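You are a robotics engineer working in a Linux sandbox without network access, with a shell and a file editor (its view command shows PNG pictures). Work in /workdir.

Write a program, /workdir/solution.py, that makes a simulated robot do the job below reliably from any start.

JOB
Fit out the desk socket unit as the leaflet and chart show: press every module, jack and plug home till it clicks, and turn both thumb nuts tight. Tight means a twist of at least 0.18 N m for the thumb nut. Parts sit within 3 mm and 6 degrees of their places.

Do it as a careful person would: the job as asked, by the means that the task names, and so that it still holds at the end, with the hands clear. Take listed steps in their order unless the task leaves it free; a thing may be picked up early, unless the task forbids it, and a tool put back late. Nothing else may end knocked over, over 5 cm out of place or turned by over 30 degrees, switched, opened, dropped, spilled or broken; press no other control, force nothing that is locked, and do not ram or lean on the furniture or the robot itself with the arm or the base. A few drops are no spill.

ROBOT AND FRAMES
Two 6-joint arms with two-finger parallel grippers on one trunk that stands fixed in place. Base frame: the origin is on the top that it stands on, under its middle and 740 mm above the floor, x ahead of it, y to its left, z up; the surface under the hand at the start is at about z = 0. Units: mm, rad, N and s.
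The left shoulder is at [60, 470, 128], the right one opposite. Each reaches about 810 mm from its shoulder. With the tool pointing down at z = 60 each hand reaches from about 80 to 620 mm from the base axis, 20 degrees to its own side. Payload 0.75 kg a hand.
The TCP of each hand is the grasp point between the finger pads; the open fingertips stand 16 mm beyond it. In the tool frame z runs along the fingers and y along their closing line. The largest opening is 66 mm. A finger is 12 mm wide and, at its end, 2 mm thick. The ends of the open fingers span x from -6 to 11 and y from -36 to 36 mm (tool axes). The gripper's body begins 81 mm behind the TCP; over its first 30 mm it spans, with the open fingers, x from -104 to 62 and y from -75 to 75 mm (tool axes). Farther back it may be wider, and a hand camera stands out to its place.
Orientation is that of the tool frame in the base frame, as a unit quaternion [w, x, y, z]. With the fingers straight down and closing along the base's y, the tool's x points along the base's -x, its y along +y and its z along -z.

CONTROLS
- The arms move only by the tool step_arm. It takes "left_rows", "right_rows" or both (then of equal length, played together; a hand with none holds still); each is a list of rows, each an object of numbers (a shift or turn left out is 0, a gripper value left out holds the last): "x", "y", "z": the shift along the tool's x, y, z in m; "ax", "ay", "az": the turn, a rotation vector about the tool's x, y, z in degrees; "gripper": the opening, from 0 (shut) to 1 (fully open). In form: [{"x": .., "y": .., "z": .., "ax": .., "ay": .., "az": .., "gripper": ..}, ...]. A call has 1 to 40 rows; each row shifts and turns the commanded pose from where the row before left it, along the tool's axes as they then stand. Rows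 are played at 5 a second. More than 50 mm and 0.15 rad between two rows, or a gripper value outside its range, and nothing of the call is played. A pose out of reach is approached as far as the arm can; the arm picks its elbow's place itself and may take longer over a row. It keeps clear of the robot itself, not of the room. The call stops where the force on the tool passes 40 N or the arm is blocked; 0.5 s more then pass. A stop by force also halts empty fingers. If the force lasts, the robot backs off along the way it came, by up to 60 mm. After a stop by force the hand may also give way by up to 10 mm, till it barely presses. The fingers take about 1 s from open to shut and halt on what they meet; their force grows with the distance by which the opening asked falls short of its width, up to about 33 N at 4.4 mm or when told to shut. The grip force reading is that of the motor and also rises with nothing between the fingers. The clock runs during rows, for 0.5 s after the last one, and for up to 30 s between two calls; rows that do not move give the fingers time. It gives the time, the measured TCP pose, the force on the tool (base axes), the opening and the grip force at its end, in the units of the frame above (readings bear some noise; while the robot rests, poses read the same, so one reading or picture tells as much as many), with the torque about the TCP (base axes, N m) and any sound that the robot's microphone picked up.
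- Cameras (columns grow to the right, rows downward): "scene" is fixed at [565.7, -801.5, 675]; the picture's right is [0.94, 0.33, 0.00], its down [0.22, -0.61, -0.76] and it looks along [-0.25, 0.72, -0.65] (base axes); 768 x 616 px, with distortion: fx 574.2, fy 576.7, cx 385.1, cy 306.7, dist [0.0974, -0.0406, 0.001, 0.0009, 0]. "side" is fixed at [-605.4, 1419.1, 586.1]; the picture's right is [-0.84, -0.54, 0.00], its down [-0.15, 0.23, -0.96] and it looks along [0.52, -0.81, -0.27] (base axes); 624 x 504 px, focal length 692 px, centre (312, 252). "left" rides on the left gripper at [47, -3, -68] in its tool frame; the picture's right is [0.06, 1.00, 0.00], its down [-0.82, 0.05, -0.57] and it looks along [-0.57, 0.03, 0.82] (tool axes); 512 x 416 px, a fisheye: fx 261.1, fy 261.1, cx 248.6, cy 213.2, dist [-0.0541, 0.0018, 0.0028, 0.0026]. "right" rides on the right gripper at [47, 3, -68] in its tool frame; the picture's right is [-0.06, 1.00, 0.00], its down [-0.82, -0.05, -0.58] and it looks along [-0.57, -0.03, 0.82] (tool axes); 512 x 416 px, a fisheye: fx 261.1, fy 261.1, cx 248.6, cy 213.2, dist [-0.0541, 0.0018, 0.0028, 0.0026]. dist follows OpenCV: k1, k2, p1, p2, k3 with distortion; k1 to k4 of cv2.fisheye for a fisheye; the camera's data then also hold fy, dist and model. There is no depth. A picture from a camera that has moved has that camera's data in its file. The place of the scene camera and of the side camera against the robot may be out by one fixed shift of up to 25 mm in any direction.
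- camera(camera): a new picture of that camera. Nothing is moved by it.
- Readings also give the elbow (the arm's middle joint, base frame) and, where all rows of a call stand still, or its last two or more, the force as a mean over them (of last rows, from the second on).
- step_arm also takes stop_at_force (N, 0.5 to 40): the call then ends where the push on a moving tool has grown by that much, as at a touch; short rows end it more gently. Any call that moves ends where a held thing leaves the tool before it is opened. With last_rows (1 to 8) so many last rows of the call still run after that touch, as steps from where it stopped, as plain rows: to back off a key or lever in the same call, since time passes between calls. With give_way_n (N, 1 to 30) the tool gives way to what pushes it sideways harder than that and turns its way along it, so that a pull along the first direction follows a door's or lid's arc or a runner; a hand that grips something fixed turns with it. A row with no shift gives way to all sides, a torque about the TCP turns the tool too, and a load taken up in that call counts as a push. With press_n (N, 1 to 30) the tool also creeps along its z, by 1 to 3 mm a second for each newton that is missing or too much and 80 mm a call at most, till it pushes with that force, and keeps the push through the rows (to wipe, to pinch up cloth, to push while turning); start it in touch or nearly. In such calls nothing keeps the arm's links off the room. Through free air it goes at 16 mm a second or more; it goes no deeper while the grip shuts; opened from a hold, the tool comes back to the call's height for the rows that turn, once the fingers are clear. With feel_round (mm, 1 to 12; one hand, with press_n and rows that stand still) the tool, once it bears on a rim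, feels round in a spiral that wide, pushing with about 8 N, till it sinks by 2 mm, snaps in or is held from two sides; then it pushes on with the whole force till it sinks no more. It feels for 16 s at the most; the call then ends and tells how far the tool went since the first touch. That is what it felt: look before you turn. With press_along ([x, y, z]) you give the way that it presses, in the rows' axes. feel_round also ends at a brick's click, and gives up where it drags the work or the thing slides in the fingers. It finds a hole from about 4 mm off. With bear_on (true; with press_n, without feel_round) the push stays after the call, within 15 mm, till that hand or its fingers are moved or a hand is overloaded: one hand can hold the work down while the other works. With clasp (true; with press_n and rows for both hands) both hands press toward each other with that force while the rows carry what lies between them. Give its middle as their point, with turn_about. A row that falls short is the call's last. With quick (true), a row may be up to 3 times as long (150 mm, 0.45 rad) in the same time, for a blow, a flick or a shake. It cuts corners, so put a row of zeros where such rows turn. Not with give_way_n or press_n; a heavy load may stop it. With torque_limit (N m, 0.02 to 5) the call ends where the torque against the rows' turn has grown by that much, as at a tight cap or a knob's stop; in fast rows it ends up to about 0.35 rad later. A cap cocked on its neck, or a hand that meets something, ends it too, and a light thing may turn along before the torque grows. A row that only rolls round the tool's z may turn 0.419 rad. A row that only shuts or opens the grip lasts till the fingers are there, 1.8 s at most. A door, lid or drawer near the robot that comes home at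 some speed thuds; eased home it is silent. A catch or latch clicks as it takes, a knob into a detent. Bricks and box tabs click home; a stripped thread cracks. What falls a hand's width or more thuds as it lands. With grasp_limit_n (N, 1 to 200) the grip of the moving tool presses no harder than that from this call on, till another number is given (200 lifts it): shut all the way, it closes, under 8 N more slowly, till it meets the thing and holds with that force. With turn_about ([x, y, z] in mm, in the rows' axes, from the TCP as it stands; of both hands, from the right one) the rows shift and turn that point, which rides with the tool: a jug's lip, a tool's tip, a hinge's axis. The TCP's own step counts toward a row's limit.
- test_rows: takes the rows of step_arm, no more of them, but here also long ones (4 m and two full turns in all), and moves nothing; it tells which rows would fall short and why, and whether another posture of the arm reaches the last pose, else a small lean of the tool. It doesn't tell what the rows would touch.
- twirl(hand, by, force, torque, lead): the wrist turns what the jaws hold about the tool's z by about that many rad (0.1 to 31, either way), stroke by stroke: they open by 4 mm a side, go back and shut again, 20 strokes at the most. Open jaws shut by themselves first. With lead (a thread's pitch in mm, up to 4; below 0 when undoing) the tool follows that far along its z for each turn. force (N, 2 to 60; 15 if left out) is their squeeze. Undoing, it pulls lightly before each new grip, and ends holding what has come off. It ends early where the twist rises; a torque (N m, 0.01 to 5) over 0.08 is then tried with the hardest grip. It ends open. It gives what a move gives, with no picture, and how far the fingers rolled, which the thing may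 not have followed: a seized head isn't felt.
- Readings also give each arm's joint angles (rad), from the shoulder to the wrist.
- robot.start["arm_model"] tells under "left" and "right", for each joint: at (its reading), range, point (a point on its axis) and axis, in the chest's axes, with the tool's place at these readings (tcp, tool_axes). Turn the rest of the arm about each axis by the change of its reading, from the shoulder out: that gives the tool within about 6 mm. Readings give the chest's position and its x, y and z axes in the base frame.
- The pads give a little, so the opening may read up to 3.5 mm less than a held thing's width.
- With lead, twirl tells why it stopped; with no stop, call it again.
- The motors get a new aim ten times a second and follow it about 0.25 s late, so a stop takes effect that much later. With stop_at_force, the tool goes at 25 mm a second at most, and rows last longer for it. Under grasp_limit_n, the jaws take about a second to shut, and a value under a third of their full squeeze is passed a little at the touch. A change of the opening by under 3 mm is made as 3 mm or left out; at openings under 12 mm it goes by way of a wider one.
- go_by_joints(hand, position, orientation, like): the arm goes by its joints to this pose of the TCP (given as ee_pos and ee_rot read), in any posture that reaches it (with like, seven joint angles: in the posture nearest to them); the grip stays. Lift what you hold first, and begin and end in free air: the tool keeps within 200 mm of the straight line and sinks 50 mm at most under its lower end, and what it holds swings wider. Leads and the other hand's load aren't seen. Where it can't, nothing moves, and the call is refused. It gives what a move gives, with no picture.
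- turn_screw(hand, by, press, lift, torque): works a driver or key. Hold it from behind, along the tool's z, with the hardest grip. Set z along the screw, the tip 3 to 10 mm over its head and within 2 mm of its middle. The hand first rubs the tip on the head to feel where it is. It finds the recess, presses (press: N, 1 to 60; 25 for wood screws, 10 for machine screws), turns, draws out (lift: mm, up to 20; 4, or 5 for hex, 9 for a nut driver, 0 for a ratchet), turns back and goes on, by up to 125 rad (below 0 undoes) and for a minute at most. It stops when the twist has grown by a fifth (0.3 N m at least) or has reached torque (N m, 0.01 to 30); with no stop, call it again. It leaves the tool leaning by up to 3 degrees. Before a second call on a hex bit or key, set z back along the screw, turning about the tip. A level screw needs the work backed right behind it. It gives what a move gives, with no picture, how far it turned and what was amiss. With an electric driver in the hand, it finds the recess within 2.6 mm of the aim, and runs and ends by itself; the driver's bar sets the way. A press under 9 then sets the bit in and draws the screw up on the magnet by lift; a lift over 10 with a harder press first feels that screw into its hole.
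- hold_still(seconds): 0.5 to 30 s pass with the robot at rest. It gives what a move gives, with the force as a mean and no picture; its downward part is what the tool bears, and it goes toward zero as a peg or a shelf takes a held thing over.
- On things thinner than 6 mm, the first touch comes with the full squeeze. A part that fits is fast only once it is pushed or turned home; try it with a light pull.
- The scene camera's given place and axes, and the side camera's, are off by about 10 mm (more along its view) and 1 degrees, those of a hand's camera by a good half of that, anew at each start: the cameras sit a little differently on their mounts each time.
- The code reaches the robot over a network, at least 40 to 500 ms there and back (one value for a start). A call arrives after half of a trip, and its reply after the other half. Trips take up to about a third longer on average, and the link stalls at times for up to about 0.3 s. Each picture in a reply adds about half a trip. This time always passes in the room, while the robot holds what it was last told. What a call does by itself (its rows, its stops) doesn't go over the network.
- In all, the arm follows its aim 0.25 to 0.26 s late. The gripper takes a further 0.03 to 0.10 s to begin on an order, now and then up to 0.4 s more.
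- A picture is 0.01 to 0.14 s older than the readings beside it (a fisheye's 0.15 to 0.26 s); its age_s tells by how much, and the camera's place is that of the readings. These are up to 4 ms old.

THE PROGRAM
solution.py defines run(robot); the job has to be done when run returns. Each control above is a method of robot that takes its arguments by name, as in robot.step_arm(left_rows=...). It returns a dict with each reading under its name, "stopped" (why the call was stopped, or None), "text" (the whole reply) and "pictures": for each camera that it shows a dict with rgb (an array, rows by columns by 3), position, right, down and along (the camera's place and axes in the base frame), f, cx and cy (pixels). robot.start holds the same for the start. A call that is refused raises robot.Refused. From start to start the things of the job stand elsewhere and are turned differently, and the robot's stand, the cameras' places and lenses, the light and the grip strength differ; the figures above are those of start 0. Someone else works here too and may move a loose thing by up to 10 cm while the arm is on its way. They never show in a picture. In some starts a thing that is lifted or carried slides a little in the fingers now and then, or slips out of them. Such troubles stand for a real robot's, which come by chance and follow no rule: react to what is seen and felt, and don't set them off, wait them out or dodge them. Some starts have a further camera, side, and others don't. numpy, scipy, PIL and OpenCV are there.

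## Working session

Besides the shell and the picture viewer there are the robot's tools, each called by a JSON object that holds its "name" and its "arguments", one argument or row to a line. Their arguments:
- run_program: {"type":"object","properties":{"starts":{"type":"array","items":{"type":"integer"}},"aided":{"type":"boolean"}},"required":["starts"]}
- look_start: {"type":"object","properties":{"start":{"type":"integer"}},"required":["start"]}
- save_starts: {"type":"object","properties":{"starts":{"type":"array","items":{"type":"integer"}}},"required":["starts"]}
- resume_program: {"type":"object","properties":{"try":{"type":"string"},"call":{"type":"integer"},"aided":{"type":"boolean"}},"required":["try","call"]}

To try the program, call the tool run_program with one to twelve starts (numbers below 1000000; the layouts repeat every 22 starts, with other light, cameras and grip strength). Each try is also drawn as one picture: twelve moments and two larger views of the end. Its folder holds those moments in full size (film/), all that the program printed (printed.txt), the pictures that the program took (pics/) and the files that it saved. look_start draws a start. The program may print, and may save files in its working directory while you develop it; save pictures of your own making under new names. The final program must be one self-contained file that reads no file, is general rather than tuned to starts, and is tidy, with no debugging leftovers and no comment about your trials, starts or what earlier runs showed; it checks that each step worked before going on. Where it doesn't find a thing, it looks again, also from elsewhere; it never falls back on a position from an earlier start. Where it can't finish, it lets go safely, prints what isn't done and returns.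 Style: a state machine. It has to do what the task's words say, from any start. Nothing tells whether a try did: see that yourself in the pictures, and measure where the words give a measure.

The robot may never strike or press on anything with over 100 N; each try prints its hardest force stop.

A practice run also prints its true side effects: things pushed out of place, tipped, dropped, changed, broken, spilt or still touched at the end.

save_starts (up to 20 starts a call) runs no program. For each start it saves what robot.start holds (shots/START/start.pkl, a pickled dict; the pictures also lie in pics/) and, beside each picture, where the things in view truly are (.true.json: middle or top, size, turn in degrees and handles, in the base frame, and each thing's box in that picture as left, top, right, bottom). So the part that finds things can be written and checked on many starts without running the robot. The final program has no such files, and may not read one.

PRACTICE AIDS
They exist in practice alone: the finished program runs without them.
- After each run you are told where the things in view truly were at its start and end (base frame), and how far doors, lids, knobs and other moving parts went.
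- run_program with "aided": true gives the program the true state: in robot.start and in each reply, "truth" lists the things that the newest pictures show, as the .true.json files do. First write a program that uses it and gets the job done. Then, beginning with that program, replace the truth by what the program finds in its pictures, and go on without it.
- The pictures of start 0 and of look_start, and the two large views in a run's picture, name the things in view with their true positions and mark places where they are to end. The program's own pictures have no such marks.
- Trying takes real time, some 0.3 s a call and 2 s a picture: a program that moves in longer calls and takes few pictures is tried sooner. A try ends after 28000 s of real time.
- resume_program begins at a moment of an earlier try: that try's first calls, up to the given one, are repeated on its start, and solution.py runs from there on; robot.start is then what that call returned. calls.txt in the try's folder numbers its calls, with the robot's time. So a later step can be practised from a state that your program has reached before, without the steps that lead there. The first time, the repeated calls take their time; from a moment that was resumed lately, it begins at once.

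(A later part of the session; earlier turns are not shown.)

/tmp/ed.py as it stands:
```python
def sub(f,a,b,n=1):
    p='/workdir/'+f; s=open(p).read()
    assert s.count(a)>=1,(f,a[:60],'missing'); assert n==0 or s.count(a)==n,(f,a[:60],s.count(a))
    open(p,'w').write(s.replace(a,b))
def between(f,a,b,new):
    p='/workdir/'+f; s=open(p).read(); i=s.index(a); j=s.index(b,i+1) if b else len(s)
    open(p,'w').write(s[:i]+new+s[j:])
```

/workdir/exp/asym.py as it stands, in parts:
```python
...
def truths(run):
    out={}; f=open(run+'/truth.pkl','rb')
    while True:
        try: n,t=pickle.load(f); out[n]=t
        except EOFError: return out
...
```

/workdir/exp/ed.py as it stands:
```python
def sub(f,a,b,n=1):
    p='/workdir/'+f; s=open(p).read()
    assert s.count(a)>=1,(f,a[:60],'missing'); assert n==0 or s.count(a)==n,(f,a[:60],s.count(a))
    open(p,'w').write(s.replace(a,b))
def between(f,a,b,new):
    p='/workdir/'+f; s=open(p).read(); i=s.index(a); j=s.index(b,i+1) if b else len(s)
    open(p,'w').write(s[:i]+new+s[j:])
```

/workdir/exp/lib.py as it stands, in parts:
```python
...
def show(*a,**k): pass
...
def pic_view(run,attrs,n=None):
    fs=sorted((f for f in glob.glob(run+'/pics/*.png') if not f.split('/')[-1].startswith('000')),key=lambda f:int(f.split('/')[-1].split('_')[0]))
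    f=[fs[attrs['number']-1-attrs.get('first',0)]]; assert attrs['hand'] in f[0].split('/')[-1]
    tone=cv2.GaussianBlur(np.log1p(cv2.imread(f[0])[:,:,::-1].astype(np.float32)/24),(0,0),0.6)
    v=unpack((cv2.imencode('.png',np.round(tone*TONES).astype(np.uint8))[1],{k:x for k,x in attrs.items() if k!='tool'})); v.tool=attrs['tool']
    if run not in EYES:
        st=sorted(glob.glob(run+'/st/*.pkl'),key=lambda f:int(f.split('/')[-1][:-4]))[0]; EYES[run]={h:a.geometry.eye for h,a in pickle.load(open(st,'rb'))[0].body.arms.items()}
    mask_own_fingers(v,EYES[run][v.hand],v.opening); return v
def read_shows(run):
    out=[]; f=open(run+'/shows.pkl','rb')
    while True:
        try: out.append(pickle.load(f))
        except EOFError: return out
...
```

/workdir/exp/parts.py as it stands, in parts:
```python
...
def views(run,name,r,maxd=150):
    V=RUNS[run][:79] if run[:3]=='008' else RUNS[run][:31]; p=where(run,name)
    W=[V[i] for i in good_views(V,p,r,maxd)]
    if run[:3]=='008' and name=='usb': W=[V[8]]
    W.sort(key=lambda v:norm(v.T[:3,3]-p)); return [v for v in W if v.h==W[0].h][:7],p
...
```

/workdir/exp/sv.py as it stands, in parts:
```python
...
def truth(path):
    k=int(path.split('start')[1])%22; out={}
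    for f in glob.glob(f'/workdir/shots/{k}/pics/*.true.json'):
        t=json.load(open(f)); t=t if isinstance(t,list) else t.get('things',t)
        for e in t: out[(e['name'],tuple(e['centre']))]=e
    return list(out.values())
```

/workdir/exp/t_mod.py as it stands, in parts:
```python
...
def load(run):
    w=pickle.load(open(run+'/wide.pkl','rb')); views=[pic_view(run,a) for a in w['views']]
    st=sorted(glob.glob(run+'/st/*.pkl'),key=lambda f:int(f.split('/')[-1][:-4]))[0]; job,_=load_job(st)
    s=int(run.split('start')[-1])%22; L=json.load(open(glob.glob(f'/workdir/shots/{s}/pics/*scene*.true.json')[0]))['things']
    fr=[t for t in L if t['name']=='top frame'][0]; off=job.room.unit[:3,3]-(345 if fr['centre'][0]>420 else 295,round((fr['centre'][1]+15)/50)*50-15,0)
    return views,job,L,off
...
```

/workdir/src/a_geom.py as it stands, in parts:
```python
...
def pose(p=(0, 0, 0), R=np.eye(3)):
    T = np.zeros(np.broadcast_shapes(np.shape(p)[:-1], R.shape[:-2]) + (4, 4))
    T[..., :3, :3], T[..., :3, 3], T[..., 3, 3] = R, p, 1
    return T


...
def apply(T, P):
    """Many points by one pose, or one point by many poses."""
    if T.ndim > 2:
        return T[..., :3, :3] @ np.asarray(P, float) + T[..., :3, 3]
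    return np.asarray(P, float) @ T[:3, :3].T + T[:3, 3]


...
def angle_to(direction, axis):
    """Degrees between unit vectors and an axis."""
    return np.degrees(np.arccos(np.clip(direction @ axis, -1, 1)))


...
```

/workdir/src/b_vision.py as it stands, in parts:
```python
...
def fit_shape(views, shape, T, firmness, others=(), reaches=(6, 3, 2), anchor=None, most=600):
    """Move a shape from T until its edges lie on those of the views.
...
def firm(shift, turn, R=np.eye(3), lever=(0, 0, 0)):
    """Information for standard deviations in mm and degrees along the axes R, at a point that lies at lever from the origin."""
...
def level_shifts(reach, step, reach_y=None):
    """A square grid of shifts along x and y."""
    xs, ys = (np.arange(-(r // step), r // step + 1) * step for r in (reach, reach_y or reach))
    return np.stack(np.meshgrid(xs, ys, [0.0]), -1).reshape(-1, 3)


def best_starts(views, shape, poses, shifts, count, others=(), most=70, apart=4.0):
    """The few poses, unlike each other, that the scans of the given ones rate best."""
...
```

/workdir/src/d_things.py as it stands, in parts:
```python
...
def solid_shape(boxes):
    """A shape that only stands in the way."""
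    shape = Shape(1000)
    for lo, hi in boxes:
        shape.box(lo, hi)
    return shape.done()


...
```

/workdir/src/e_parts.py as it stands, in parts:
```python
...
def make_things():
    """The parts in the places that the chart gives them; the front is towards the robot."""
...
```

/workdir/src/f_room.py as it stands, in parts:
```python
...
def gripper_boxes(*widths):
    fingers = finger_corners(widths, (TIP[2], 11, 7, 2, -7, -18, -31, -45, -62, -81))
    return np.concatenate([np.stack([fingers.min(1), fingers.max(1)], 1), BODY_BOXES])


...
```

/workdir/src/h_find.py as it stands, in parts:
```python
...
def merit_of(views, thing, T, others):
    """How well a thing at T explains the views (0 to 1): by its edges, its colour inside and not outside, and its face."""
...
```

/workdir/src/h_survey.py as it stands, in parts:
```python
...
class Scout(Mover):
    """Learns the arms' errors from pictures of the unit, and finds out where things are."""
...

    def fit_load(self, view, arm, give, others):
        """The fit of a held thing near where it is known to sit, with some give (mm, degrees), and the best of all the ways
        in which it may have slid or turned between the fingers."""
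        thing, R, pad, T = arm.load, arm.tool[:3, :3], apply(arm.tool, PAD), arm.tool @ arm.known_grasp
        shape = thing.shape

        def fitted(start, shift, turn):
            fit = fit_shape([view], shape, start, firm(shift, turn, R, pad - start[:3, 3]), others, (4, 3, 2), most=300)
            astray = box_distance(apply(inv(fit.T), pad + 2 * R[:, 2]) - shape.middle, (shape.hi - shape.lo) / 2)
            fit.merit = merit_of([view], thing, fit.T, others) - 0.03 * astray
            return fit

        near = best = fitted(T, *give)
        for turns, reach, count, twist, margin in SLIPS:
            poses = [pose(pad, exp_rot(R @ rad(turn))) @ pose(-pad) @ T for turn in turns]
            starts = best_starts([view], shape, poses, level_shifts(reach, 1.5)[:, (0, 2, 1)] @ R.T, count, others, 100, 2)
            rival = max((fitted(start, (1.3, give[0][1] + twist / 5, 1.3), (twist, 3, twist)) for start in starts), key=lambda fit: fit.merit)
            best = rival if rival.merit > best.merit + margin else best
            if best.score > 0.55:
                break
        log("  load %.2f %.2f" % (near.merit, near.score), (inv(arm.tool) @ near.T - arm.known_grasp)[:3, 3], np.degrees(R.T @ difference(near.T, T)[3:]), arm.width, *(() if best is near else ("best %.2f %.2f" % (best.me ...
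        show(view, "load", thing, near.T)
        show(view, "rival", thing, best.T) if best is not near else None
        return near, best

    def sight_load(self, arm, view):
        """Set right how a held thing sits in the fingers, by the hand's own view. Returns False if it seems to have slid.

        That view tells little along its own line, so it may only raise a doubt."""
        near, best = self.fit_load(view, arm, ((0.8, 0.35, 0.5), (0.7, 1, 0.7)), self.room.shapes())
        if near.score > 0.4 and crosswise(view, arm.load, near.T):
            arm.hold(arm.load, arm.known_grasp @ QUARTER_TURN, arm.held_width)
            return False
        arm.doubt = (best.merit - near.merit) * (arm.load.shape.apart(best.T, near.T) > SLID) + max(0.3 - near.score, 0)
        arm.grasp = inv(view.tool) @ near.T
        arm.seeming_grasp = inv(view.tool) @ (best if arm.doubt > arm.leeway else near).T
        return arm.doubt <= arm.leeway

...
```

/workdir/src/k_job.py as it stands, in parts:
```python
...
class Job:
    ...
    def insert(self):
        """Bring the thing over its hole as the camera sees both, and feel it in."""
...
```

```bash
cd /workdir; cat src/d_things.py; sed -n 196,336p src/b_vision.py
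```

```text
# ---------------------------------------------------------------- the gripper

OPENING = 66.0
TIP = np.array([2.5, 0, 14.5])


def finger_section(z, width):
    """The x and y that a finger spans at a given z of the tool."""
    back = TIP[2] - z
    inner = width / 2 + 0.1 * back
    return (-2.7 - 0.366 * min(back, 66), 7.7 + 0.19 * back if back < 54 else 26.0,
            inner, inner + min(2.0 + 0.32 * max(back, 0), 16.5))


def finger_shape(width):
    """The edges of both fingers that the hand's own camera sees."""
    shape = Shape(1.5)
    for side in (-1, 1):
        def at(x, z, out=0.0):
            return x, side * (width / 2 + 1.51 - 0.1 * z + out), z

        for a, b in (((7.6, 14.5), (-2.6, 14.5)), ((-2.6, 14.5), (-25.3, -47.6)), ((1.2, -3.9), (9.2, -44.7)),
                     ((9.2, -44.7), (18.1, -54.1)), ((15.8, -57.2), (-0.9, -57.1)), ((7.6, 14.5, 1.9), (13.2, -14.8, 9.8))):
            shape.edge(at(*a), at(*b), -side * EY)
        for x in (10.8, -1.3, -13.4):
            shape.outline([at(x + math.cos(a), -63.4 + math.sin(a)) for a in np.arange(8) * math.pi / 4], -side * EY)
    shape.solid((0, 0, -201), (1, 1, -200))
    return shape.done()


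BODY_BOXES = np.array([[(-26, -76, -112), (26, 76, -77)], [(-106, -24, -138), (-56, 24, -81)], [(-60, -26, -132), (-20, 26, -97)],
                       [(24, -10, -92), (62, 10, -64)], [(-40, -36, -170), (28, 36, -105)], [(-36, -36, -232), (36, 36, -165)]], float)


def surface(box, pitch):
    """Points on the faces of a box."""
    axes = [np.linspace(lo, hi, int((hi - lo) / pitch) + 2) for lo, hi in box.T]
    grid = np.stack(np.meshgrid(*axes), -1).reshape(-1, 3)
    return grid[((grid == box[0]) | (grid == box[1])).any(1)]


def finger_corners(widths, levels):
    """The eight corners of each piece of what the two fingers sweep between some openings, cut at the levels."""
    pieces = []
    for side, pair in itertools.product((-1, 1), zip(levels, levels[1:])):
        sections = [finger_section(z, min(widths))[:3] + finger_section(z, max(widths))[3:] for z in pair]
        pieces.append([(sections[k][i], side * sections[k][2 + j], pair[k]) for i, j, k in np.ndindex(2, 2, 2)])
    return np.array(pieces)


def strike_out(view, points):
    """Strike out the pixels that a convex solid fills, given by points on it in the camera's axes."""
    points = points[points[:, 2] > 0]
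    if len(points):
        hull = cv2.convexHull(np.round(view.pixels(points)).astype(np.int32))
        cv2.fillConvexPoly(view.free, hull, 0)
        cv2.polylines(view.free, [hull], True, 0, 4)


def mask_own_fingers(view, mount, width):
    """Strike out the pixels that the hand's own fingers fill."""
    levels = (14.5, 4, -8, -20, -30, -39, -40, -56, -75)
    for side in (-1, 1):
        for pair in zip(levels, levels[1:]):
            rings = []
            for z in pair:
                x0, x1, y0, y1 = finger_section(z, width)
                rings.append(surface(np.array([(x0, y0, z), (x1, y1 + 1, z)]), 8) * (1, side, 1))
            strike_out(view, apply(inv(mount), np.concatenate(rings)))


# ---------------------------------------------------------------- the unit and its parts, in the unit's axes

HOUSING_TOP, BAY, PITCH = 38.0, 44.3, 48.0
RACK_X, RACK_TOP = -110.0, 23.8
STUD_Y, STUD_TOP = 186.2, 62.1
FRAME_X, FRAME_WIDTH, STAND_TOP = 100.0, 58.2, 12.0
NUT_TRAVEL = 5.5


def bay_y(number):
    return PITCH * (4 - number)


def unit_shape():
    """The housing, the rack and the frame's stand, which are screwed to the table."""
    shape = Shape(3)
    shape.block(60, 405.2, 0, HOUSING_TOP, skip=("-z",), solid=False)
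    shape.solid((-30, -202.6, 0), (30, 202.6, 4))
    for number in range(1, 8):
        shape.rectangle(0, bay_y(number), HOUSING_TOP, BAY, BAY)
        if number < 7:
            shape.solid((-30, bay_y(number + 1) + BAY / 2, 0), (30, bay_y(number) - BAY / 2, HOUSING_TOP))
    for side in (-1, 1):
        for lo, hi in (((BAY / 2, -202.6, 0), (30, 202.6, HOUSING_TOP)), ((-30, bay_y(1) + BAY / 2, 0), (30, 202.6, HOUSING_TOP)),
                       ((-12, 202, 0), (12, 226, 5))):
            shape.solid(*np.sort(np.array([lo, hi]) * (side, side, 1), axis=0))
        shape.solid(*np.sort(np.array([(RACK_X - 12, 245 * side, 0), (RACK_X + 12, 269 * side, 5)]), axis=0))
        shape.cylinder(0, side * STUD_Y, HOUSING_TOP, STUD_TOP, 4.8, rims=(1,))
    shape.solid((FRAME_X - 26, -172, 0), (FRAME_X + 26, 172, 5))
    for side in (-1, 1):
        shape.solid((FRAME_X - 26, side * 135 - 7, 0), (FRAME_X + 26, side * 135 + 7, STAND_TOP))
        shape.solid((FRAME_X - 12, side * 184 - 12, 0), (FRAME_X + 12, side * 184 + 12, 5))
    shape.box((RACK_X - 16, -245, 0), (RACK_X + 16, 245, RACK_TOP), skip=("-z",))
    for k in range(4):
        shape.rectangle(RACK_X, 75 + 50 * k, RACK_TOP, 15.6, 16.9)
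    shape.rectangle(RACK_X, -30, RACK_TOP, 5.6, 14.5)
    for y in (-132.8, -151.8, -207.8, -226.8):
        shape.circle(RACK_X, y, RACK_TOP, 5.5)
    return shape.done()


def solid_shape(boxes):
    """A shape that only stands in the way."""
    shape = Shape(1000)
    for lo, hi in boxes:
        shape.box(lo, hi)
    return shape.done()


def board_shape(width, length):
    """A leaning board: x runs up its face and z stands out of it."""
    shape = Shape(4)
    shape.edge((0, -width / 2, 0), (0, width / 2, 0), EZ)
    for side in (-1, 1):
        shape.edge((0, side * width / 2, 0), (length * 0.6, side * width / 2, 0), EZ)
    shape.solid((-2, -width / 2 - 3, -120), (length, width / 2 + 3, 3), inset=4)
    return shape.done()


def frame_shape():
    shape = Shape(3)
    shape.block(FRAME_WIDTH, 406, 0, 10, skip=("-z",), solid=False)
    shape.rectangle(0, 0, 10, 47.9, 336)
    for side in (-1, 1):
        shape.circle(0, side * STUD_Y, 10, 6, weight=2)
        for lo, hi in (((24, -203, 0), (29.1, 203, 10)), ((-29.1, 168, 0), (29.1, 203, 10))):
            shape.solid(*np.sort(np.array([lo, hi]) * (side, side, 1), axis=0))
    return shape.done()


def module_shape(face):
    shape = Shape(2.5)
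    shape.block(42.7, 42.7, 2, 30, skip=("+z",), solid=False)
    shape.solid((-21.4, -21.4, 0), (21.4, 21.4, 30))
    shape.cores[-1][0, 2] = 2.2
    shape.block(46.8, 46.8, 30, 42)
    x, y, sx, sy = {"socket": (0, 9.5, 4.6, 4.6), "usb": (11.5, 0, 5.1, 12.5), "carrier": (11.5, 0, 15.3, 16.8),
                    "rocker": (0, 0, 23.4, 16.6), "blank": (0, 0, 0, 0)}[face]
    shape.rocker, grid = face == "rocker", level_shifts(17, 1.2)
    beyond = (np.abs(np.abs(grid[:, :2]) - (x, y)) - (sx / 2, sy / 2)).max(1)
    shape.faces = [(EZ, grid[beyond > 2 + 4 * shape.rocker] + EZ * 42, grid[beyond < -1.2] + EZ * (42 + 3.5 * shape.rocker))]
    shape.faces += [(R[:, 2], (level_shifts(12, 2) + EZ * 21.4) @ R.T + EZ * 16, grid[:0]) for R in rot_z(circle_steps(90)) @ rot_y(rad(90))]
    for side in (-1, 1):
        if face == "socket":
            shape.circle(0, y * side, 42, sx)
        elif face in ("usb", "carrier"):
            shape.rectangle(x * side, 0, 42, sx, sy)
    if face == "socket":
        shape.circle(0, 0, 42, 38.2, weight=0.6)
    if shape.rocker:
        shape.rectangle(0, 0, 45.5, sx, sy, 0.4)
        shape.solid((-sx / 2, -sy / 2, 42), (sx / 2, sy / 2, 48), inset=2.9)
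    return shape.done()


def jack_shape(port):
    shape = Shape(1.5)
    shape.block(13.9, 15.6, 1, 18, skip=("+z", "-z"), solid=False)
    shape.block(13.9, 15.6, 0, 3, skip=("+z",), radius=1, solid=False)
    shape.solid((-7, -7.8, 0), (7, 7.8, 18), inset=0.5)
    shape.block(17.8, 20.7, 18, 28.8)
    if len(port) == 2:
        shape.rectangle(0, 0, 28.8, *port)
    else:
        shape.circle(0, 0, 28.8, *port)
    return shape.done()


def dongle_shape(tongue, body, radius):
    """tongue and body are each (thickness, width, height of the upper end)."""
    shape = Shape(1.5)
    shape.block(*tongue[:2], 0, tongue[2], skip=("+z",))
    shape.block(*body[:2], tongue[2], body[2], radius=radius)
    return shape.done()


def with_pins(shape, length):
    for y in (-9.5, 9.5):
        shape.cylinder(0, y, 1.5, length, 3.7, rims=())
        shape.edge((0, y - 1, 0), (0, y + 1, 0), EX, -EX)
        shape.solid((-1, y - 1, 0), (1, y + 1, 2))
    return shape.done()


def charger_shape():
    shape = Shape(2)
    shape.block(22.6, 35.8, 19.5, 62.8, radius=3)
    return with_pins(shape, 19.5)


def plug_shape():
    shape = Shape(2)
    shape.cylinder(0, 0, 17.9, 20.5, 35.7)
    shape.block(5.8, 23.6, 19, 35, skip=("-z",), radius=1.5)
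    return with_pins(shape, 17.9)


def nut_shape():
    shape = Shape(1.5)
    shape.cylinder(0, 0, 1.5, 13.8, 24.7)
    shape.circle(0, 0, 13.8, 6.1, weight=2)
    shape.circle(0, 0, 0, 6.1, weight=2, up=-1)
    shape.solid((-8, -8, 0), (8, 8, 2))
    return shape.done()


UNIT = unit_shape()
BOARDS = ((board_shape(420, 310), 215), (board_shape(340, 220), -210))
BOARD_LEAN = rad(59)
        return np.zeros(0, bool)
    d = (points - eye).astype(np.float32)
    d[np.abs(d) < 1e-6] = 1e-6
    near, far = np.zeros((len(points), len(boxes)), np.float32), np.ones((len(points), len(boxes)), np.float32)
    lo, hi = (boxes[:, 0] - eye).astype(np.float32), (boxes[:, 1] - eye).astype(np.float32)
    for k in range(3):
        t0, t1 = lo[:, k] / d[:, k:k + 1], hi[:, k] / d[:, k:k + 1]
        near, far = np.maximum(near, np.minimum(t0, t1)), np.minimum(far, np.maximum(t0, t1))
    return (near < far).any(1)


def in_sight(view, points, others):
    """Those of the other things, given as (shape, pose), that are near the lines from the camera to the points."""
    if not len(points) or not others:
        return []
    middle, eye = points.mean(0), view.T[:3, 3]
    line = middle - eye
    centres = np.array([T[:3, :3] @ shape.middle + T[:3, 3] for shape, T in others]) - eye
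    off = norm(centres - np.clip(centres @ line / (line @ line), 0, 1)[:, None] * line, axis=1) - norm(points - middle, axis=1).max()
    return [other for other, distance in zip(others, off) if distance < other[0].radius]


def hidden(view, points, others):
    """Which points lie behind one of the other things."""
    out = np.zeros(len(points), bool)
    for shape, T in in_sight(view, points, others):
        back = inv(T)
        eye, local = apply(back, view.T[:3, 3]), apply(back, points)
        maybe = np.flatnonzero(shaded(eye, local, np.array([[shape.lo - 1, shape.hi + 1]])))
        out[maybe] |= shaded(eye, local[maybe], shape.cores)
    return out


def seen_points(view, shape, T, others=(), most=600):
    """Indices of the edge points of a shape at T that the view shows."""
    eye = apply(inv(T), view.T[:3, 3])
    index = np.flatnonzero(shape.facing(eye))
    index = index[view.is_free(view.project(apply(T, shape.points[index])))]
    if len(index) > most:
        index = index[np.linspace(0, len(index) - 1, most).astype(int)]
    index = index[~shaded(eye, shape.points[index], shape.cores)]
    return index[~hidden(view, apply(T, shape.points[index]), others)]


# ---------------------------------------------------------------- fitting a shape to the edges of pictures

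class Edges:
    """The steps of brightness that a view has across the edges of a shape at one pose."""

    def __init__(self, view, shape, T, index, reach):
        self.view = view
        local = shape.points[index]
        P = apply(T, local)
        uv = view.project(P)
        along = view.project(P + shape.tangents[index] @ T[:3, :3].T * 0.2) - uv
        length = norm(along, axis=1)
        along /= length[:, None] + 1e-9
        self.local, self.uv, self.across = local, uv, along[:, ::-1] * (1, -1)
        self.weight = shape.weights[index] * np.minimum(length * 5 * shape.pitch / 2, 1.0)
        self.index = index
        half = int(math.ceil(reach / 0.75)) + 2
        steps = np.arange(-half, half + 1) * 0.75
        grid = uv[:, None] + self.across[:, None] * steps[:, None]
        profile = sum(sample(view.tone, grid + along[:, None] * s) for s in (-1.2, 0, 1.2)) / (3 * TONES)
        slope = norm(profile[:, 2:] - profile[:, :-2], axis=2) * (view.is_free(grid[:, 1:-1]))
        a, b, c = slope[:, :-2], slope[:, 1:-1], slope[:, 2:]
        peak = np.where((b > a) & (b >= c) & (a > 0) & (c > 0), b, 0)
        offset = steps[2:-2] + 0.75 * np.clip(0.5 * (a - c) / np.minimum(a - 2 * b + c, -1e-6), -0.5, 0.5)
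        best = np.argsort(-peak, axis=1)[:, :4]
        self.offset = np.take_along_axis(offset, best, 1)
        strength = np.take_along_axis(peak, best, 1) ** 2
        self.strength = strength / (strength + FAINT ** 2)

    def misfit(self, T, spread):
        """For each point: the way to the likeliest step (pixels), how sure that is, and the pixels' gradient."""
        P = apply(T, self.local)
        uv = self.view.project(P)
        gap = self.offset - ((uv - self.uv) * self.across).sum(1)[:, None]
        trust = self.strength / (1 + (gap / spread) ** 2) ** 2
        pick = trust.argmax(1)[:, None]
        gradient = ((self.view.project(P + np.eye(3)[:, None] * 0.1) - uv) * self.across).sum(2).T * 10
        return np.take_along_axis(gap, pick, 1)[:, 0], np.take_along_axis(trust, pick, 1)[:, 0], gradient, P


class Fit:
    """A fitted pose with its score (0 to 1), the weight of edge seen and the information in the pictures."""

    def __init__(self, T, score=0.0, seen=0.0, information=None):
        self.T, self.score, self.seen, self.information, self.merit = T, score, seen, information, 0.0


def fit_shape(views, shape, T, firmness, others=(), reaches=(6, 3, 2), anchor=None, most=600):
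    """Move a shape from T until its edges lie on those of the views.

    firmness is the information (6 x 6, for a nudge of the pose) that ties it to anchor."""
    anchor = T if anchor is None else anchor
    fit = Fit(T)
    for reach in reaches:
        sets = [Edges(v, shape, T, seen_points(v, shape, T, others, most), reach) for v in views]
        sets = [e for e in sets if len(e.local) > 5]
        if not sets:
            return Fit(T)
        for spread in (reach * 0.7, reach * 0.5, max(reach * 0.35, 0.8)):
            H, g, hit, total = np.zeros((6, 6)), np.zeros(6), 0.0, 0.0
            for edges in sets:
                gap, trust, gradient, P = edges.misfit(T, spread)
                J = np.c_[gradient, np.cross(P - T[:3, 3], gradient)]
                w = trust * edges.weight / max(spread, 1.0) ** 2
                H += J.T @ (J * w[:, None])
                g += J.T @ (gap * w)
                hit, total = hit + (trust * edges.weight).sum(), total + edges.weight.sum()
            T = nudged(T, np.linalg.solve(H + firmness, g + firmness @ difference(anchor, T)))
        fit = Fit(T, hit / max(total, 1e-6), total, H)
    return fit


def firm(shift, turn, R=np.eye(3), lever=(0, 0, 0)):
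    """Information for standard deviations in mm and degrees along the axes R, at a point that lies at lever from the origin."""
    sd = np.r_[np.broadcast_to(shift, 3), np.radians(np.broadcast_to(turn, 3))]
    carry = np.eye(6)
    carry[:3, 3:] = np.cross(np.eye(3), lever).T
    carry = np.kron(np.eye(2), R.T) @ carry
    return carry.T @ np.diag(1 / sd ** 2) @ carry


# ---------------------------------------------------------------- searching for a shape

def edge_maps(view):
    """For eight directions, how much of an edge runs that way near each pixel of the picture at half size."""
    if view.maps is None:
        gx, gy = (cv2.Sobel(view.tone, cv2.CV_32F, i, 1 - i, scale=0.19 / TONES) for i in (1, 0))
        xx, yy, xy = (gx * gx).sum(2), (gy * gy).sum(2), (gx * gy).sum(2)
        power = xx + yy
        level = power / (power + (1.3 * FAINT) ** 2) * view.free
        c, s = (xx - yy) / (power + 1e-9), 2 * xy / (power + 1e-9)
        maps = [cv2.GaussianBlur(level * (np.maximum(c * math.cos(a) + s * math.sin(a), 0) ** 2 - 0.15), (0, 0), 1.2)[::2, ::2]
                for a in circle_steps(45)]
        view.maps = np.clip(np.array(maps) * 127, -127, 127).astype(np.int8)
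    return view.maps
```

```bash
cd /workdir; cat src/f_room.py; cat src/i_plan.py
```

```text
# ---------------------------------------------------------------- clearance between solids

class Hulls:
    """Convex pieces that move together, each given by eight corners, with a margin to keep round each."""

    def __init__(self, corners, margins):
        self.corners, self.margins = corners, np.broadcast_to(margins, len(corners))
        cube = corners.reshape(-1, 2, 2, 2, 3)
        faces = [np.take(cube, side, axis) for axis in (1, 2, 3) for side in (0, 1)]
        self.normals = unit(np.stack([np.cross(f[:, 1, 1] - f[:, 0, 0], f[:, 1, 0] - f[:, 0, 1]) for f in faces], 1))
        self.edges = unit(np.stack([(faces[k + 1] - faces[k]).sum((1, 2)) for k in (0, 2, 4)], 1))
        self.centres = corners.mean(1)
        self.radii = norm(corners - self.centres[:, None], axis=2).max(1) + self.margins

    def __add__(self, other):
        return Hulls(np.concatenate([self.corners, other.corners]), np.r_[self.margins, other.margins])


class Blocks:
    """Boxes that stand in the way, from a list of (boxes, pose, margin)."""

    def __init__(self, groups):
        self.back = np.concatenate([inv(T @ pose(boxes.mean(1))) for boxes, T, _ in groups])
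        self.half = np.concatenate([(boxes[:, 1] - boxes[:, 0]) / 2 for boxes, _, _ in groups])
        self.margins = np.concatenate([np.broadcast_to(margin, len(boxes)) for boxes, _, margin in groups])


def box_distance(local, half):
    return norm(np.maximum(np.abs(local) - half, 0), axis=-1)


def clearance(hulls, poses, blocks, enough):
    """For each pose of the hulls, the least gap to the blocks (negative when they overlap), up to enough."""
    out = np.full(len(poses), float(enough))
    for first in range(0, len(poses), 40):
        T = poses[first:first + 40]
        centres = hulls.centres @ T[:, :3, :3].transpose(0, 2, 1) + T[:, None, :3, 3]
        middle = centres.mean((0, 1))
        span = (norm(centres - middle, axis=2) + hulls.radii).max()
        near = np.flatnonzero(box_distance(apply(blocks.back, middle), blocks.half) - blocks.margins < span + enough)
        local = (centres @ blocks.back[near, :3, :3].reshape(-1, 3).T).reshape(centres.shape[:2] + (-1, 3)) + blocks.back[near, :3, 3]
        n, p, b = np.nonzero(box_distance(local, blocks.half[near]) - blocks.margins[near] - hulls.radii[:, None] < enough)
        b = near[b]
        M = blocks.back[b] @ T[n]
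        R = M[:, :3, :3].transpose(0, 2, 1)
        across = np.cross((hulls.edges[p] @ R)[:, :, None], np.eye(3)).reshape(-1, 9, 3)
        axes = np.concatenate([np.broadcast_to(np.eye(3), R.shape), hulls.normals[p] @ R, unit(across + 1e-6)], 1)
        along = (hulls.corners[p] @ R + M[:, None, :3, 3]) @ axes.transpose(0, 2, 1)
        gaps = (np.maximum(along.min(1), -along.max(1)) - (np.abs(axes) @ blocks.half[b][:, :, None])[..., 0]).max(1)
        np.minimum.at(out, first + n, gaps - hulls.margins[p] - blocks.margins[b])
    return out


def gripper_hulls(*widths, body_margin=5, trail=0):
    """What the gripper sweeps between some openings, and its body when it goes back by trail."""
    fingers, body = finger_corners(widths, (TIP[2], 2, -15, -31, -55, -81)), box_corners(BODY_BOXES - np.outer((trail, 0), EZ))
    return Hulls(np.concatenate([fingers, body]), np.r_[(0, 0, 0.3, 1, 2) * 2, np.full(len(body), body_margin)])


def gripper_boxes(*widths):
    fingers = finger_corners(widths, (TIP[2], 11, 7, 2, -7, -18, -31, -45, -62, -81))
    return np.concatenate([np.stack([fingers.min(1), fingers.max(1)], 1), BODY_BOXES])


def shape_hulls(shape, T, margin=0.0):
    return Hulls(apply(T, box_corners(shape.boxes)), margin)


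UPPER_BOXES = np.array([[(-22, -32, -25), (22, 32, 322)], [(-22, -32, 278), (80, 32, 322)]], float)
FOREARM_BOXES = np.array([[(-28, -34, -20), (28, 34, 200)], [(-38, -38, 200), (38, 38, 325)]], float)
BODY_HULLS, FOREARM_HULLS = Hulls(box_corners(BODY_BOXES), 5), Hulls(box_corners(FOREARM_BOXES), 8)
UPPER_BLOCKS = Blocks([(UPPER_BOXES, pose(), 12)])


def round_boxes(radius, z0, z1):
    """Boxes that together cover an upright cylinder."""
    return np.array([[(-radius * u, -radius * v, z0), (radius * u, radius * v, z1)] for u, v in ((1, 0.45), (0.8, 0.8), (0.45, 1))])


def slab(top):
    return np.array([[(-2000, -2000, -500), (2000, 2000, top)]], float), pose(), 0


TRUNK = [(solid_shape(np.concatenate([round_boxes(53, 0, 48), round_boxes(35, 48, 108)])), pose()),
         (solid_shape(round_boxes(30, 0, 600)), pose((0, 0, 90), rot_y(rad(-18))))]
TRUNK += [(solid_shape(np.concatenate([round_boxes(107, 0, 10), round_boxes(73, 10, 85), round_boxes(58, 85, 160),
                                       [[(-200, -55, 0), (-70, 55, 75)]]])), pose(shoulder(hand) * (1, 1, 0))) for hand in HANDS]
KEEP_OUT = [(round_boxes(88, 60, 170), pose(shoulder(hand) * (1, 1, 0)), 0) for hand in HANDS]
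TABLE = np.array([(-410, -585), (260, 585)])
BEYOND_TABLE = np.array([[(-100, 590, 0), (400, 700, 30)], [(-100, 700, 0), (400, 900, 320)], [(-400, -900, 0), (400, -720, 120)],
                         [(380, -700, 0), (500, 700, 800)]], float)


class Room:
    """What is known of the table: the unit, the furniture round it and the things of the job."""

    def __init__(self, things):
        self.unit, self.things = pose((320, 0, 0)), things
        self.furniture, self.table_tints = [], {}
        self.unexplored = [(np.array([[(-50, -620, 0), (700, 620, 88)], [(480, -450, 0), (700, 480, 130)],
                                      [(530, -450, 0), (700, 480, 210)]], float), pose(), 0)]

    def placed(self, without=()):
        """The things whose place is known and that no hand holds."""
        return [t for t in self.things if t.pose is not None and t not in without]

    def shapes(self, without=()):
        return [(UNIT, self.unit)] + TRUNK + self.furniture + [(t.shape, t.pose) for t in self.placed(without)]

    def blocks(self, without=(), more=()):
        solids = [(shape.boxes, T, 0) for shape, T in self.shapes(without)]
        return Blocks(self.unexplored + KEEP_OUT + [(BEYOND_TABLE, self.unit, 0)] + solids + list(more))

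    def seats(self, thing):
        """The poses in which a thing is in its place."""
        return self.unit @ pose(thing.seat, rot_z(circle_steps(360 / thing.turns)))

    def seat_near(self, thing, T):
        return min(self.seats(thing), key=lambda seat: norm(seat - T))


# ---------------------------------------------------------------- planning how a thing gets to its place

# The room on each side of a thing that the fingers need, by how much they open beyond it, and the cost.
# Between close walls they wedge, and sink only as they shut.
SLACKS, WEDGING = ((8.0, 8.0, 0.0), (4.5, 4.5, 0.3), (2.2, 2.2, 1.3)), ((0.0, 3.3, 8.0),)
PASS_SLACK, PASS_COST, RELAY_COST = 6.0, 3.0, 3.0
STEEPEST = 32
SKEWS = (-28, -14, 14, 28)
SIGHT_LINE = np.array([-44.5, 0, 78.5])


def tool_at(tips, closing, approach):
    """The tool's pose with the middle of its fingertips at a point."""
    R = np.stack([np.cross(closing, approach), closing, approach], -1)
    return pose(tips - R @ TIP, R)


def crowding(gaps):
    return np.where(gaps > -2.5, 3 * np.exp(-np.maximum(gaps, -3) / 1.3), np.inf)


class Grasps:
    """All the ways to hold a kind of thing, as poses of the tool in the thing's axes."""

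    def __init__(self, shape, sites):
        found = []
        for height, axis, width, beyond, cost in sites:
            ways = [exp_rot(axis * angle) @ (EX if axis is EZ else -EZ) for angle in circle_steps(15)]
            tools = np.array([tool_at(EZ * height + way * beyond, axis * side, way) for way in ways for side in (1, -1)])
            rest = shape.boxes[np.abs(shape.boxes[:, :, 2].mean(1) - height) > np.ptp(shape.boxes[:, :, 2], axis=1) / 2 + axis[2] * width / 4]
            if len(rest):
                tools = tools[clearance(gripper_hulls(width), tools, Blocks([(rest, pose(), 0)]), 3) > 0.5]
            found += [(T, EZ * height, width, cost) for T in tools]
        self.tools, self.points, self.widths, self.costs = map(np.array, zip(*found))
        self.takers = np.flatnonzero(angle_to(self.tools[:, :3, 2], -EZ) < STEEPEST)
        self.passes = self.passing(self.tools, self.widths)

    def passing(self, tools, widths):
        """What it costs to hand the thing from each of some grasps to each of those that can put it in."""
        costs = np.full((len(tools), len(self.takers)), np.inf)
        hulls = {width: gripper_hulls(width, width + 2 * PASS_SLACK, body_margin=16) for width in set(widths)}
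        for column, k in enumerate(self.takers):
            boxes = gripper_boxes(self.widths[k], self.widths[k] + 2 * PASS_SLACK)
            blocks = Blocks([(boxes, self.tools[k], 16.0 * (np.arange(len(boxes)) >= len(boxes) - len(BODY_BOXES)))])
            angles = angle_to(tools[:, :3, 2], self.tools[k, :3, 2])
            for width in hulls:
                rows = np.flatnonzero((widths == width) & (angles > 70))
                gaps = clearance(hulls[width], tools[rows], blocks, 8)
                costs[rows, column] = np.where(gaps > 1, crowding(gaps - 2), np.inf) + ((angles[rows] - 110) / 70) ** 2
        return costs + PASS_COST + self.costs[self.takers]


def access(arm, tools, widths, blocks, lift, mishaps=(), slacks=SLACKS):
    """For tool poses at which the fingers take or leave a thing: the cost of each, and the opening to come or go with."""
    shape, tools = tools.shape[:-2], tools.reshape(-1, 4, 4)
    widths = np.broadcast_to(widths, shape).ravel()
    costs, openings, tilts = np.full(len(tools), np.inf), widths.copy(), angle_to(tools[:, :3, 2], -EZ)
    live = np.flatnonzero(tilts < 55)
    reach = [strain(arm.geometry.rough_joints(T)) for T in (tools[live], tools[live] @ pose((0, 0, -50)), shifted(tools[live], EZ * lift))]
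    reach = reach[0] + 0.3 * (reach[1] + reach[2])
    live, reach = live[np.isfinite(reach)], reach[np.isfinite(reach)]
    for width in set(widths[live]):
        rows = live[widths[live] == width]
        for needed, slack, price in slacks:
            hulls = gripper_hulls(width, min(width + 2 * needed, OPENING), trail=22)
            heights = ((tools[rows, 2, :3] @ hulls.corners.reshape(-1, 3).T) - np.repeat(hulls.margins, 8)).min(1) + tools[rows, 2, 3]
            rows, heights = rows[heights > 0], heights[heights > 0]
            gaps = clearance(hulls, tools[rows], blocks, 6)
            cost = price + crowding(gaps) + crowding(2 * heights)
            openings[rows[cost < costs[rows]]] = min(width + 2 * slack, OPENING)
            costs[rows] = np.minimum(costs[rows], cost)
            rows = rows[gaps < 3.5]
    costs[live] += reach + 0.5 * (tilts[live] / 30) ** 2
    for hand, T in mishaps:
        unlike = (norm(tools[:, :3, 3] - T[:3, 3], axis=1) / 20) ** 2 + (norm(tools[:, :3, :3] - T[:3, :3], axis=(1, 2)) / 0.5) ** 2
        costs += 1.5 * np.exp(-unlike) * (hand == arm.hand)
    return costs.reshape(shape), openings.reshape(shape)


def cheapest(costs):
    return np.unravel_index(np.argmin(costs), costs.shape)


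def free_places(room, thing, blocks, middles, spread):
    """Poses in which a thing can be set down on the table round some points, and what each costs."""
    spots = level_shifts(180, 10, 480) + (290, 0, 0)
    local = (spots + EZ * 4) @ blocks.back[:, :3, :3].reshape(-1, 3).T
    free = box_distance(local.reshape(len(spots), -1, 3) + blocks.back[:, :3, 3], blocks.half).min(1)
    chosen = []
    for number, middle in enumerate(middles, 1):
        rating = norm((spots[:, :2] - middle) / spread, axis=1) + 3 * np.exp(-(free - 0.6 * thing.shape.radius) / 14)
        for spot in spots[np.argsort(rating)[:400]]:
            if len(chosen) < 6 * number / len(middles) and all(norm(spot - other) > 42 for other in chosen):
                chosen.append(spot)
    yaws = room.unit[:3, :3] @ rot_z(circle_steps(45))
    rests = [(thing.resting(thing.kind.rests[number] @ rot_z(flip)), cost) for number, cost in thing.kind.relays.items()
             for flip in circle_steps(180 if number or thing.kind.rests[0] is not UPRIGHT else 360)]
    places = np.concatenate([pose(spot, yaws) @ T for spot in chosen for T, _ in rests])
    costs = np.repeat([cost for _ in chosen for _, cost in rests], len(yaws))
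    gaps = clearance(shape_hulls(thing.shape, pose()), places, blocks, 12)
    return places[gaps > 3], (costs + crowding((gaps - 3) / 2))[gaps > 3]


Pick = collections.namedtuple("Pick", "cost arm pose number tool opening")
Drag = collections.namedtuple("Drag", "cost arm tool goal")


class Plan:
    """What it costs to get a thing to its seat, or only aside (into the rack, if it can), from each way of holding it in either hand.

    It may go straight in, pass from hand to hand in the air, or be set down and taken anew."""

    def __init__(self, mover, thing, aside=False):
        kind, room = thing.kind, mover.room
        kind.grasps = grasps = kind.grasps or Grasps(thing.shape, kind.sites)
        self.mover, self.thing, self.grasps, self.aside = mover, thing, grasps, aside
        self.blocks, self.seats = room.blocks([thing]), room.seats(thing)
        if aside:
            self.places, self.place_costs = free_places(room, thing, self.blocks, ((250, 330), (250, -330)), 150)
            if thing.slot is not None:
                self.seats, self.place_costs = room.unit @ thing.slot @ pose(R=rot_z(circle_steps(180))), self.place_costs + RELAY_COST
        else:
            self.places, self.place_costs = free_places(room, thing, self.blocks, ((230, 0),), (150, 70))
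        arms = list(mover.arms.values())
        inserts = {arm: self.insertions(arm, grasps.tools, grasps.widths)[0].min(0) for arm in arms}
        downs = {arm: self.reaches(arm, self.places, grasps.tools, grasps.widths)[0] for arm in arms}
        self.values, self.onward = inserts, self.place_costs
        for _ in range(4):
            if not aside:
                takes = [(downs[arm] + grasps.costs + self.values[arm]).min(1, initial=np.inf) for arm in arms]
                self.onward = self.place_costs + RELAY_COST + np.minimum(*takes)
            self.values = {arm: np.minimum.reduce([inserts[arm], self.handovers(arm, grasps.passes).min(1),
                                                   (downs[arm] + self.onward[:, None]).min(0, initial=np.inf)]) for arm in arms}

    def reaches(self, arm, poses, tools, widths):
        return access(arm, poses[:, None] @ tools, widths, self.blocks, 45, self.thing.mishaps)

    def insertions(self, arm, tools, widths):
        """What it costs to put the thing in with each of some grasps; a slender thing is not to be seen end on."""
        end_on = np.exp(-(angle_to(unit(apply(tools, SIGHT_LINE) - tools[:, :3, 3]), -EZ) / 17) ** 2) * (self.thing.kind not in (MODULE, NUT))
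        tilts = angle_to(tools[:, :3, 2], -EZ)
        rows = np.flatnonzero((tilts < STEEPEST + 6) & (not self.aside or self.thing.slot is not None))
        costs, openings = np.full((len(self.seats), len(tools)), np.inf), np.zeros((len(self.seats), len(tools)))
        costs[:, rows], openings[:, rows] = access(arm, shifted(self.seats, EZ * 1.5)[:, None] @ tools[rows], widths[rows], self.blocks,
                                                   self.thing.kind.depth + 30, self.thing.mishaps)
        return costs + 1.2 * (tilts / 30) ** 2 + 3 * end_on, openings

    def handovers(self, arm, passes):
        takers = self.grasps.takers
        spoilt = sum(2.0 * (hand == "pass") * (norm(self.grasps.tools[takers] - T, axis=(1, 2)) < 1) for hand, T in self.thing.mishaps)
        return passes + self.values[self.mover.other(arm)][takers] + spoilt

    def pick(self, arms):
        """The best way to take the thing up. Where no square grasp will do, the fingers come askew and turn it as they shut."""
        poses, grasps, options = self.thing.pose @ pose(R=rot_z(circle_steps(360 / self.thing.turns))), self.grasps, []
        for skews in ((0,), SKEWS):
            for arm, skew in itertools.product(arms, skews):
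                points = (poses[:, None] @ pose(grasps.points))[..., :3, 3]
                tools = pose(points, rot_z(rad(skew))) @ pose(-points) @ poses[:, None] @ grasps.tools
                costs, openings = access(arm, tools, grasps.widths + abs(skew) / 4, self.blocks, 45, self.thing.mishaps, SLACKS + WEDGING)
                costs += grasps.costs + self.values[arm] + 0.15 * norm((tools - arm.tool)[..., :3, :3], axis=(2, 3)) + abs(skew) / 6
                k = cheapest(costs)
                options.append(Pick(costs[k], arm, poses[k[0]], k[1], inv(poses[k[0]]) @ tools[k], openings[k]))
            best = min(options, key=lambda option: option.cost)
            if best.cost < 10:
                break
        return best

    def drag(self, arms):
        """The best way to drag the thing, with the shut fingertips on its top, to where it can be taken."""
        thing, grasps, hulls = self.thing, self.grasps, shape_hulls(self.thing.shape, pose())
        along = self.mover.room.unit[:3, :3].T @ thing.pose[:3, 2]
        squaring = 45 - (math.degrees(math.atan2(along[1], along[0])) + 45) % 90
        goals = np.concatenate([shifted(T, level_shifts(16, 1)) for T in turned(thing.pose, thing.middle, (0, squaring))])
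        room = min(clearance(hulls, lifted(thing.pose, 1.5)[None], self.blocks, 2)[0], 0)
        goals = goals[clearance(hulls, lifted(goals, 1.5), self.blocks, 2) >= room]
        plumb = np.flatnonzero(angle_to(grasps.tools[:, :3, 2] @ thing.pose[:3, :3].T, -EZ) < 10)
        points = []
        for middle, half in zip(thing.shape.boxes.mean(1), np.ptp(thing.shape.boxes, axis=1) / 2):
            top = apply(thing.pose, middle) + EZ * (np.abs(thing.pose[2, :3]) @ half - 0.5) + level_shifts(6, 2)
            points += list(top[box_distance(apply(inv(thing.pose), top - EZ * 3) - middle, half - 2.5) < 0.5])
        leans = [np.eye(3)] + [tipped(axis, degrees) for axis in (0, 1) for degrees in (-15, 15)]
        turns = np.concatenate([self.mover.room.unit[:3, :3] @ lean @ rot_z(circle_steps(45)) @ DOWN for lean in leans])
        tools = pose(np.reshape(points, (-1, 1, 3)) - turns @ TIP, turns).reshape(-1, 4, 4)
        options = [Drag(np.inf, None, None, None)]
        for arm in arms if len(plumb) and len(goals) and len(tools) else ():
            costs = access(arm, goals[:, None] @ grasps.tools[plumb], grasps.widths[plumb], self.blocks, 45, thing.mishaps, SLACKS + WEDGING)[0]
            costs = (costs + (grasps.costs + self.values[arm])[plumb]).min(1) + norm(apply(goals, thing.shape.middle) - thing.middle, axis=1) / 20 + 3 * norm((goals - thing.pose)[:, :3, :3], axis=(1, 2))
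            goal = goals[costs.argmin()]
            ends = access(arm, np.array([tools, goal @ inv(thing.pose) @ tools]), 0.0, self.blocks, 45, thing.mishaps, ((0, 0, 0),))[0].sum(0) / 2
            ends += norm((apply(tools, TIP) - thing.middle)[:, :2], axis=1) / 4
            options.append(Drag(costs.min() + ends.min() + RELAY_COST, arm, inv(thing.pose) @ tools[ends.argmin()], goal))
        return min(options, key=lambda option: option.cost)

    def next_move(self, arm):
        """(cost, state, what that state needs) of the best move for an arm that holds the thing."""
        tools, widths = inv(arm.grasp)[None], np.array([arm.held_width])
        inserts, releases = self.insertions(arm, tools, widths)
        passes = self.handovers(arm, self.grasps.passing(tools, widths))[0]
        options = [(inserts.min(), State.INSERT, (self.seats[inserts.argmin()], releases[inserts.argmin(), 0])),
                   (passes.min(), State.HAND_OVER, self.grasps.takers[passes.argmin()])]
        if len(self.places):
            downs, openings = self.reaches(arm, self.places, tools, widths)
            downs = downs[:, 0] + self.onward
            options.append((downs.min(), State.SET_DOWN, (self.places[downs.argmin()], openings[downs.argmin(), 0])))
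        return min(options, key=lambda option: option[0])


def meeting(mover, giver, grasp, opening):
    """The pose in the air at which the other hand can best take the giver's load with a grasp."""
    taker = mover.other(giver)
    tools = {giver: inv(giver.grasp), taker: grasp}
    left, right = (tools[mover.arms[hand]] for hand in HANDS)
    across = unit(right[:3, 2] - left[:3, 2])
    ahead = unit(np.cross(across, 0.02 * left[:3, 0] - left[:3, 2] - right[:3, 2]))
    between = pose((left[:3, 3] + right[:3, 3]) / 2, np.stack([ahead, across, np.cross(ahead, across)], 1))
    R = np.concatenate([rot_z(rad(yaw)) @ rot_x(rad(roll)) @ rot_y(circle_steps(24)) for yaw in (-30, -15, 0, 15, 30) for roll in (-20, 0, 20)])
    poses = np.concatenate([pose(place, R) for place in itertools.product((230, 280, 330), (-50, 0, 50), (150, 190, 230))]) @ inv(between)
    costs, joints = (poses[:, 2, 3] - 150) / 150, {}
    for arm, T in tools.items():
        joints[arm] = arm.geometry.rough_joints(poses @ T)
        costs += strain(joints[arm]) + 0.4 * strain(arm.geometry.rough_joints(poses @ T @ pose((0, 0, -70))))
        costs += 0.05 * np.nan_to_num(np.abs(joints[arm] - USUAL)).sum(1)
    best = np.argsort(costs)[:120]
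    best, blocks = best[np.isfinite(costs[best])], mover.room.blocks(more=[slab(45)])
    for arm in tools:
        best = best[arm_gaps(arm, joints[arm][best], mover.hulls(arm, opening), blocks) > 15]
    if not len(best):
        raise Trouble("the hands cannot meet")
    return poses[best[0]]
```

```bash
cd /workdir; cat > exp/holds.py <<'E'
"""collect CHECK_HOLD events -> exp/holds.pkl"""
import sys; sys.path.insert(0,'/workdir/exp')
from lib import *
out=[]
for run in sorted(sum((glob.glob('/workdir/runs/%s*'%p) for p in sys.argv[1:]),[])):
    S=[s for s in read_shows(run) if s['tag']=='load']; truths={}; f=open(run+'/truth.pkl','rb')
    while True:
        try: n,t=pickle.load(f)
        except EOFError: break
        truths[n]=sum((v for v in t.values() if isinstance(v,list)),[]) if isinstance(t,dict) else t
    st=sorted(glob.glob(run+'/st/*.pkl'),key=lambda f:int(f.split('/')[-1][:-4]))[0]; U=pickle.load(open(st,'rb'))[0].room.unit
    Ut=pose((min((295,345),key=lambda x:abs(x-U[0,3])),min((-65,-15,35),key=lambda y:abs(y-U[1,3])),0))
    th={t.name:t for t in make_things()}
    for a,b in zip(S,S[1:]):
        if b['n']==a['n']+1 and a['view']['hand']!=b['view']['hand'] and a['name']==b['name']:
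            C=Ut@inv(U); mid=apply(C@b['T'],th[a['name']].shape.middle)
            L=[x for n in (a['n'],b['n']) for x in truths.get(n,[])]
            t=min(L,key=lambda x:norm(np.array(x['centre'])-mid),default=None)
            if t is None or norm(np.array(t['centre'])-mid)>45 or th[a['name']].kind in (NUT,PLUG): t=None
            out.append(dict(run=run,a=a,b=b,C=C,truth=t))
pickle.dump(out,open('/workdir/exp/holds.pkl','wb')); print(len(out),sum(o['truth'] is not None for o in out))
E
python exp/holds.py 034 035 038
cat > exp/t_hold.py <<'E'
import sys; sys.path.insert(0,'/workdir/exp')
from lib import *
import lib, types
from multiprocessing import Pool
th={t.name:t for t in make_things()}
E=pickle.load(open('/workdir/exp/holds.pkl','rb'))
def err(e,T):
    T=e['C']@T; t=e['truth']; sh=th[e['a']['name']].shape
    if t is None: return np.full(4,np.nan)
    return np.r_[apply(T,sh.middle)-t['centre'],angle_to(T[:3,2],EZ)-t['tilt']]
def one(i):
    e=E[i]; side,own=pic_view(e['run'],e['a']['view']),pic_view(e['run'],e['b']['view']); thing=th[e['a']['name']]
    arm=types.SimpleNamespace(load=thing,tool=own.tool,known_grasp=inv(own.tool)@e['a']['T'],width=own.opening,held_width=own.opening+0.7)
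    t0=time.process_time()
    near,best=Scout.fit_load(None,[side,own],arm,((1.5, 0.8, 1.5), (0.7, 2, 0.7)),[(solid_shape(gripper_boxes(arm.width)[:-len(BODY_BOXES)]), arm.tool)])
    return dict(i=i,near=near,best=best,tool=own.tool,time=time.process_time()-t0,width=own.opening)
if __name__=='__main__':
    with Pool(2) as p: R=p.map(one,range(len(E)),4)
    pickle.dump(R,open('/workdir/exp/holds_%s.pkl'%sys.argv[1],'wb'))
E
python - <<'E'
import sys; sys.path.insert(0,'exp')
from ed import *
sub('src/h_survey.py','def fit_load(self, view, arm, give, others):','def fit_load(self, views, arm, give, others):')
sub('src/h_survey.py','fit = fit_shape([view], shape, start, firm(shift, turn, R, pad','fit = fit_shape(views, shape, start, firm(shift, turn, R, pad')
sub('src/h_survey.py','merit_of([view], thing, fit.T, others) - 0.03 * astray','merit_of(views, thing, fit.T, others) - 0.03 * astray')
sub('src/h_survey.py','starts = best_starts([view], shape, poses, level_shifts(reach, 1.5)[:, (0, 2, 1)]','starts = best_starts(views, shape, poses, level_shifts(reach, 1.5)[:, (0, 2, 1)]')
sub('src/h_survey.py','''        show(view, "load", thing, near.T)
        show(view, "rival", thing, best.T) if best is not near else None
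''','''        show(views[0], "load", thing, near.T)
        show(views[0], "rival", thing, best.T) if best is not near else None
''')
sub('src/h_survey.py','self.fit_load(view, arm, ((0.8','self.fit_load([view], arm, ((0.8')
E
time python exp/t_hold.py a
```

```text
258 233
real	2m23.937s
user	4m35.993s
sys	0m4.928s
```

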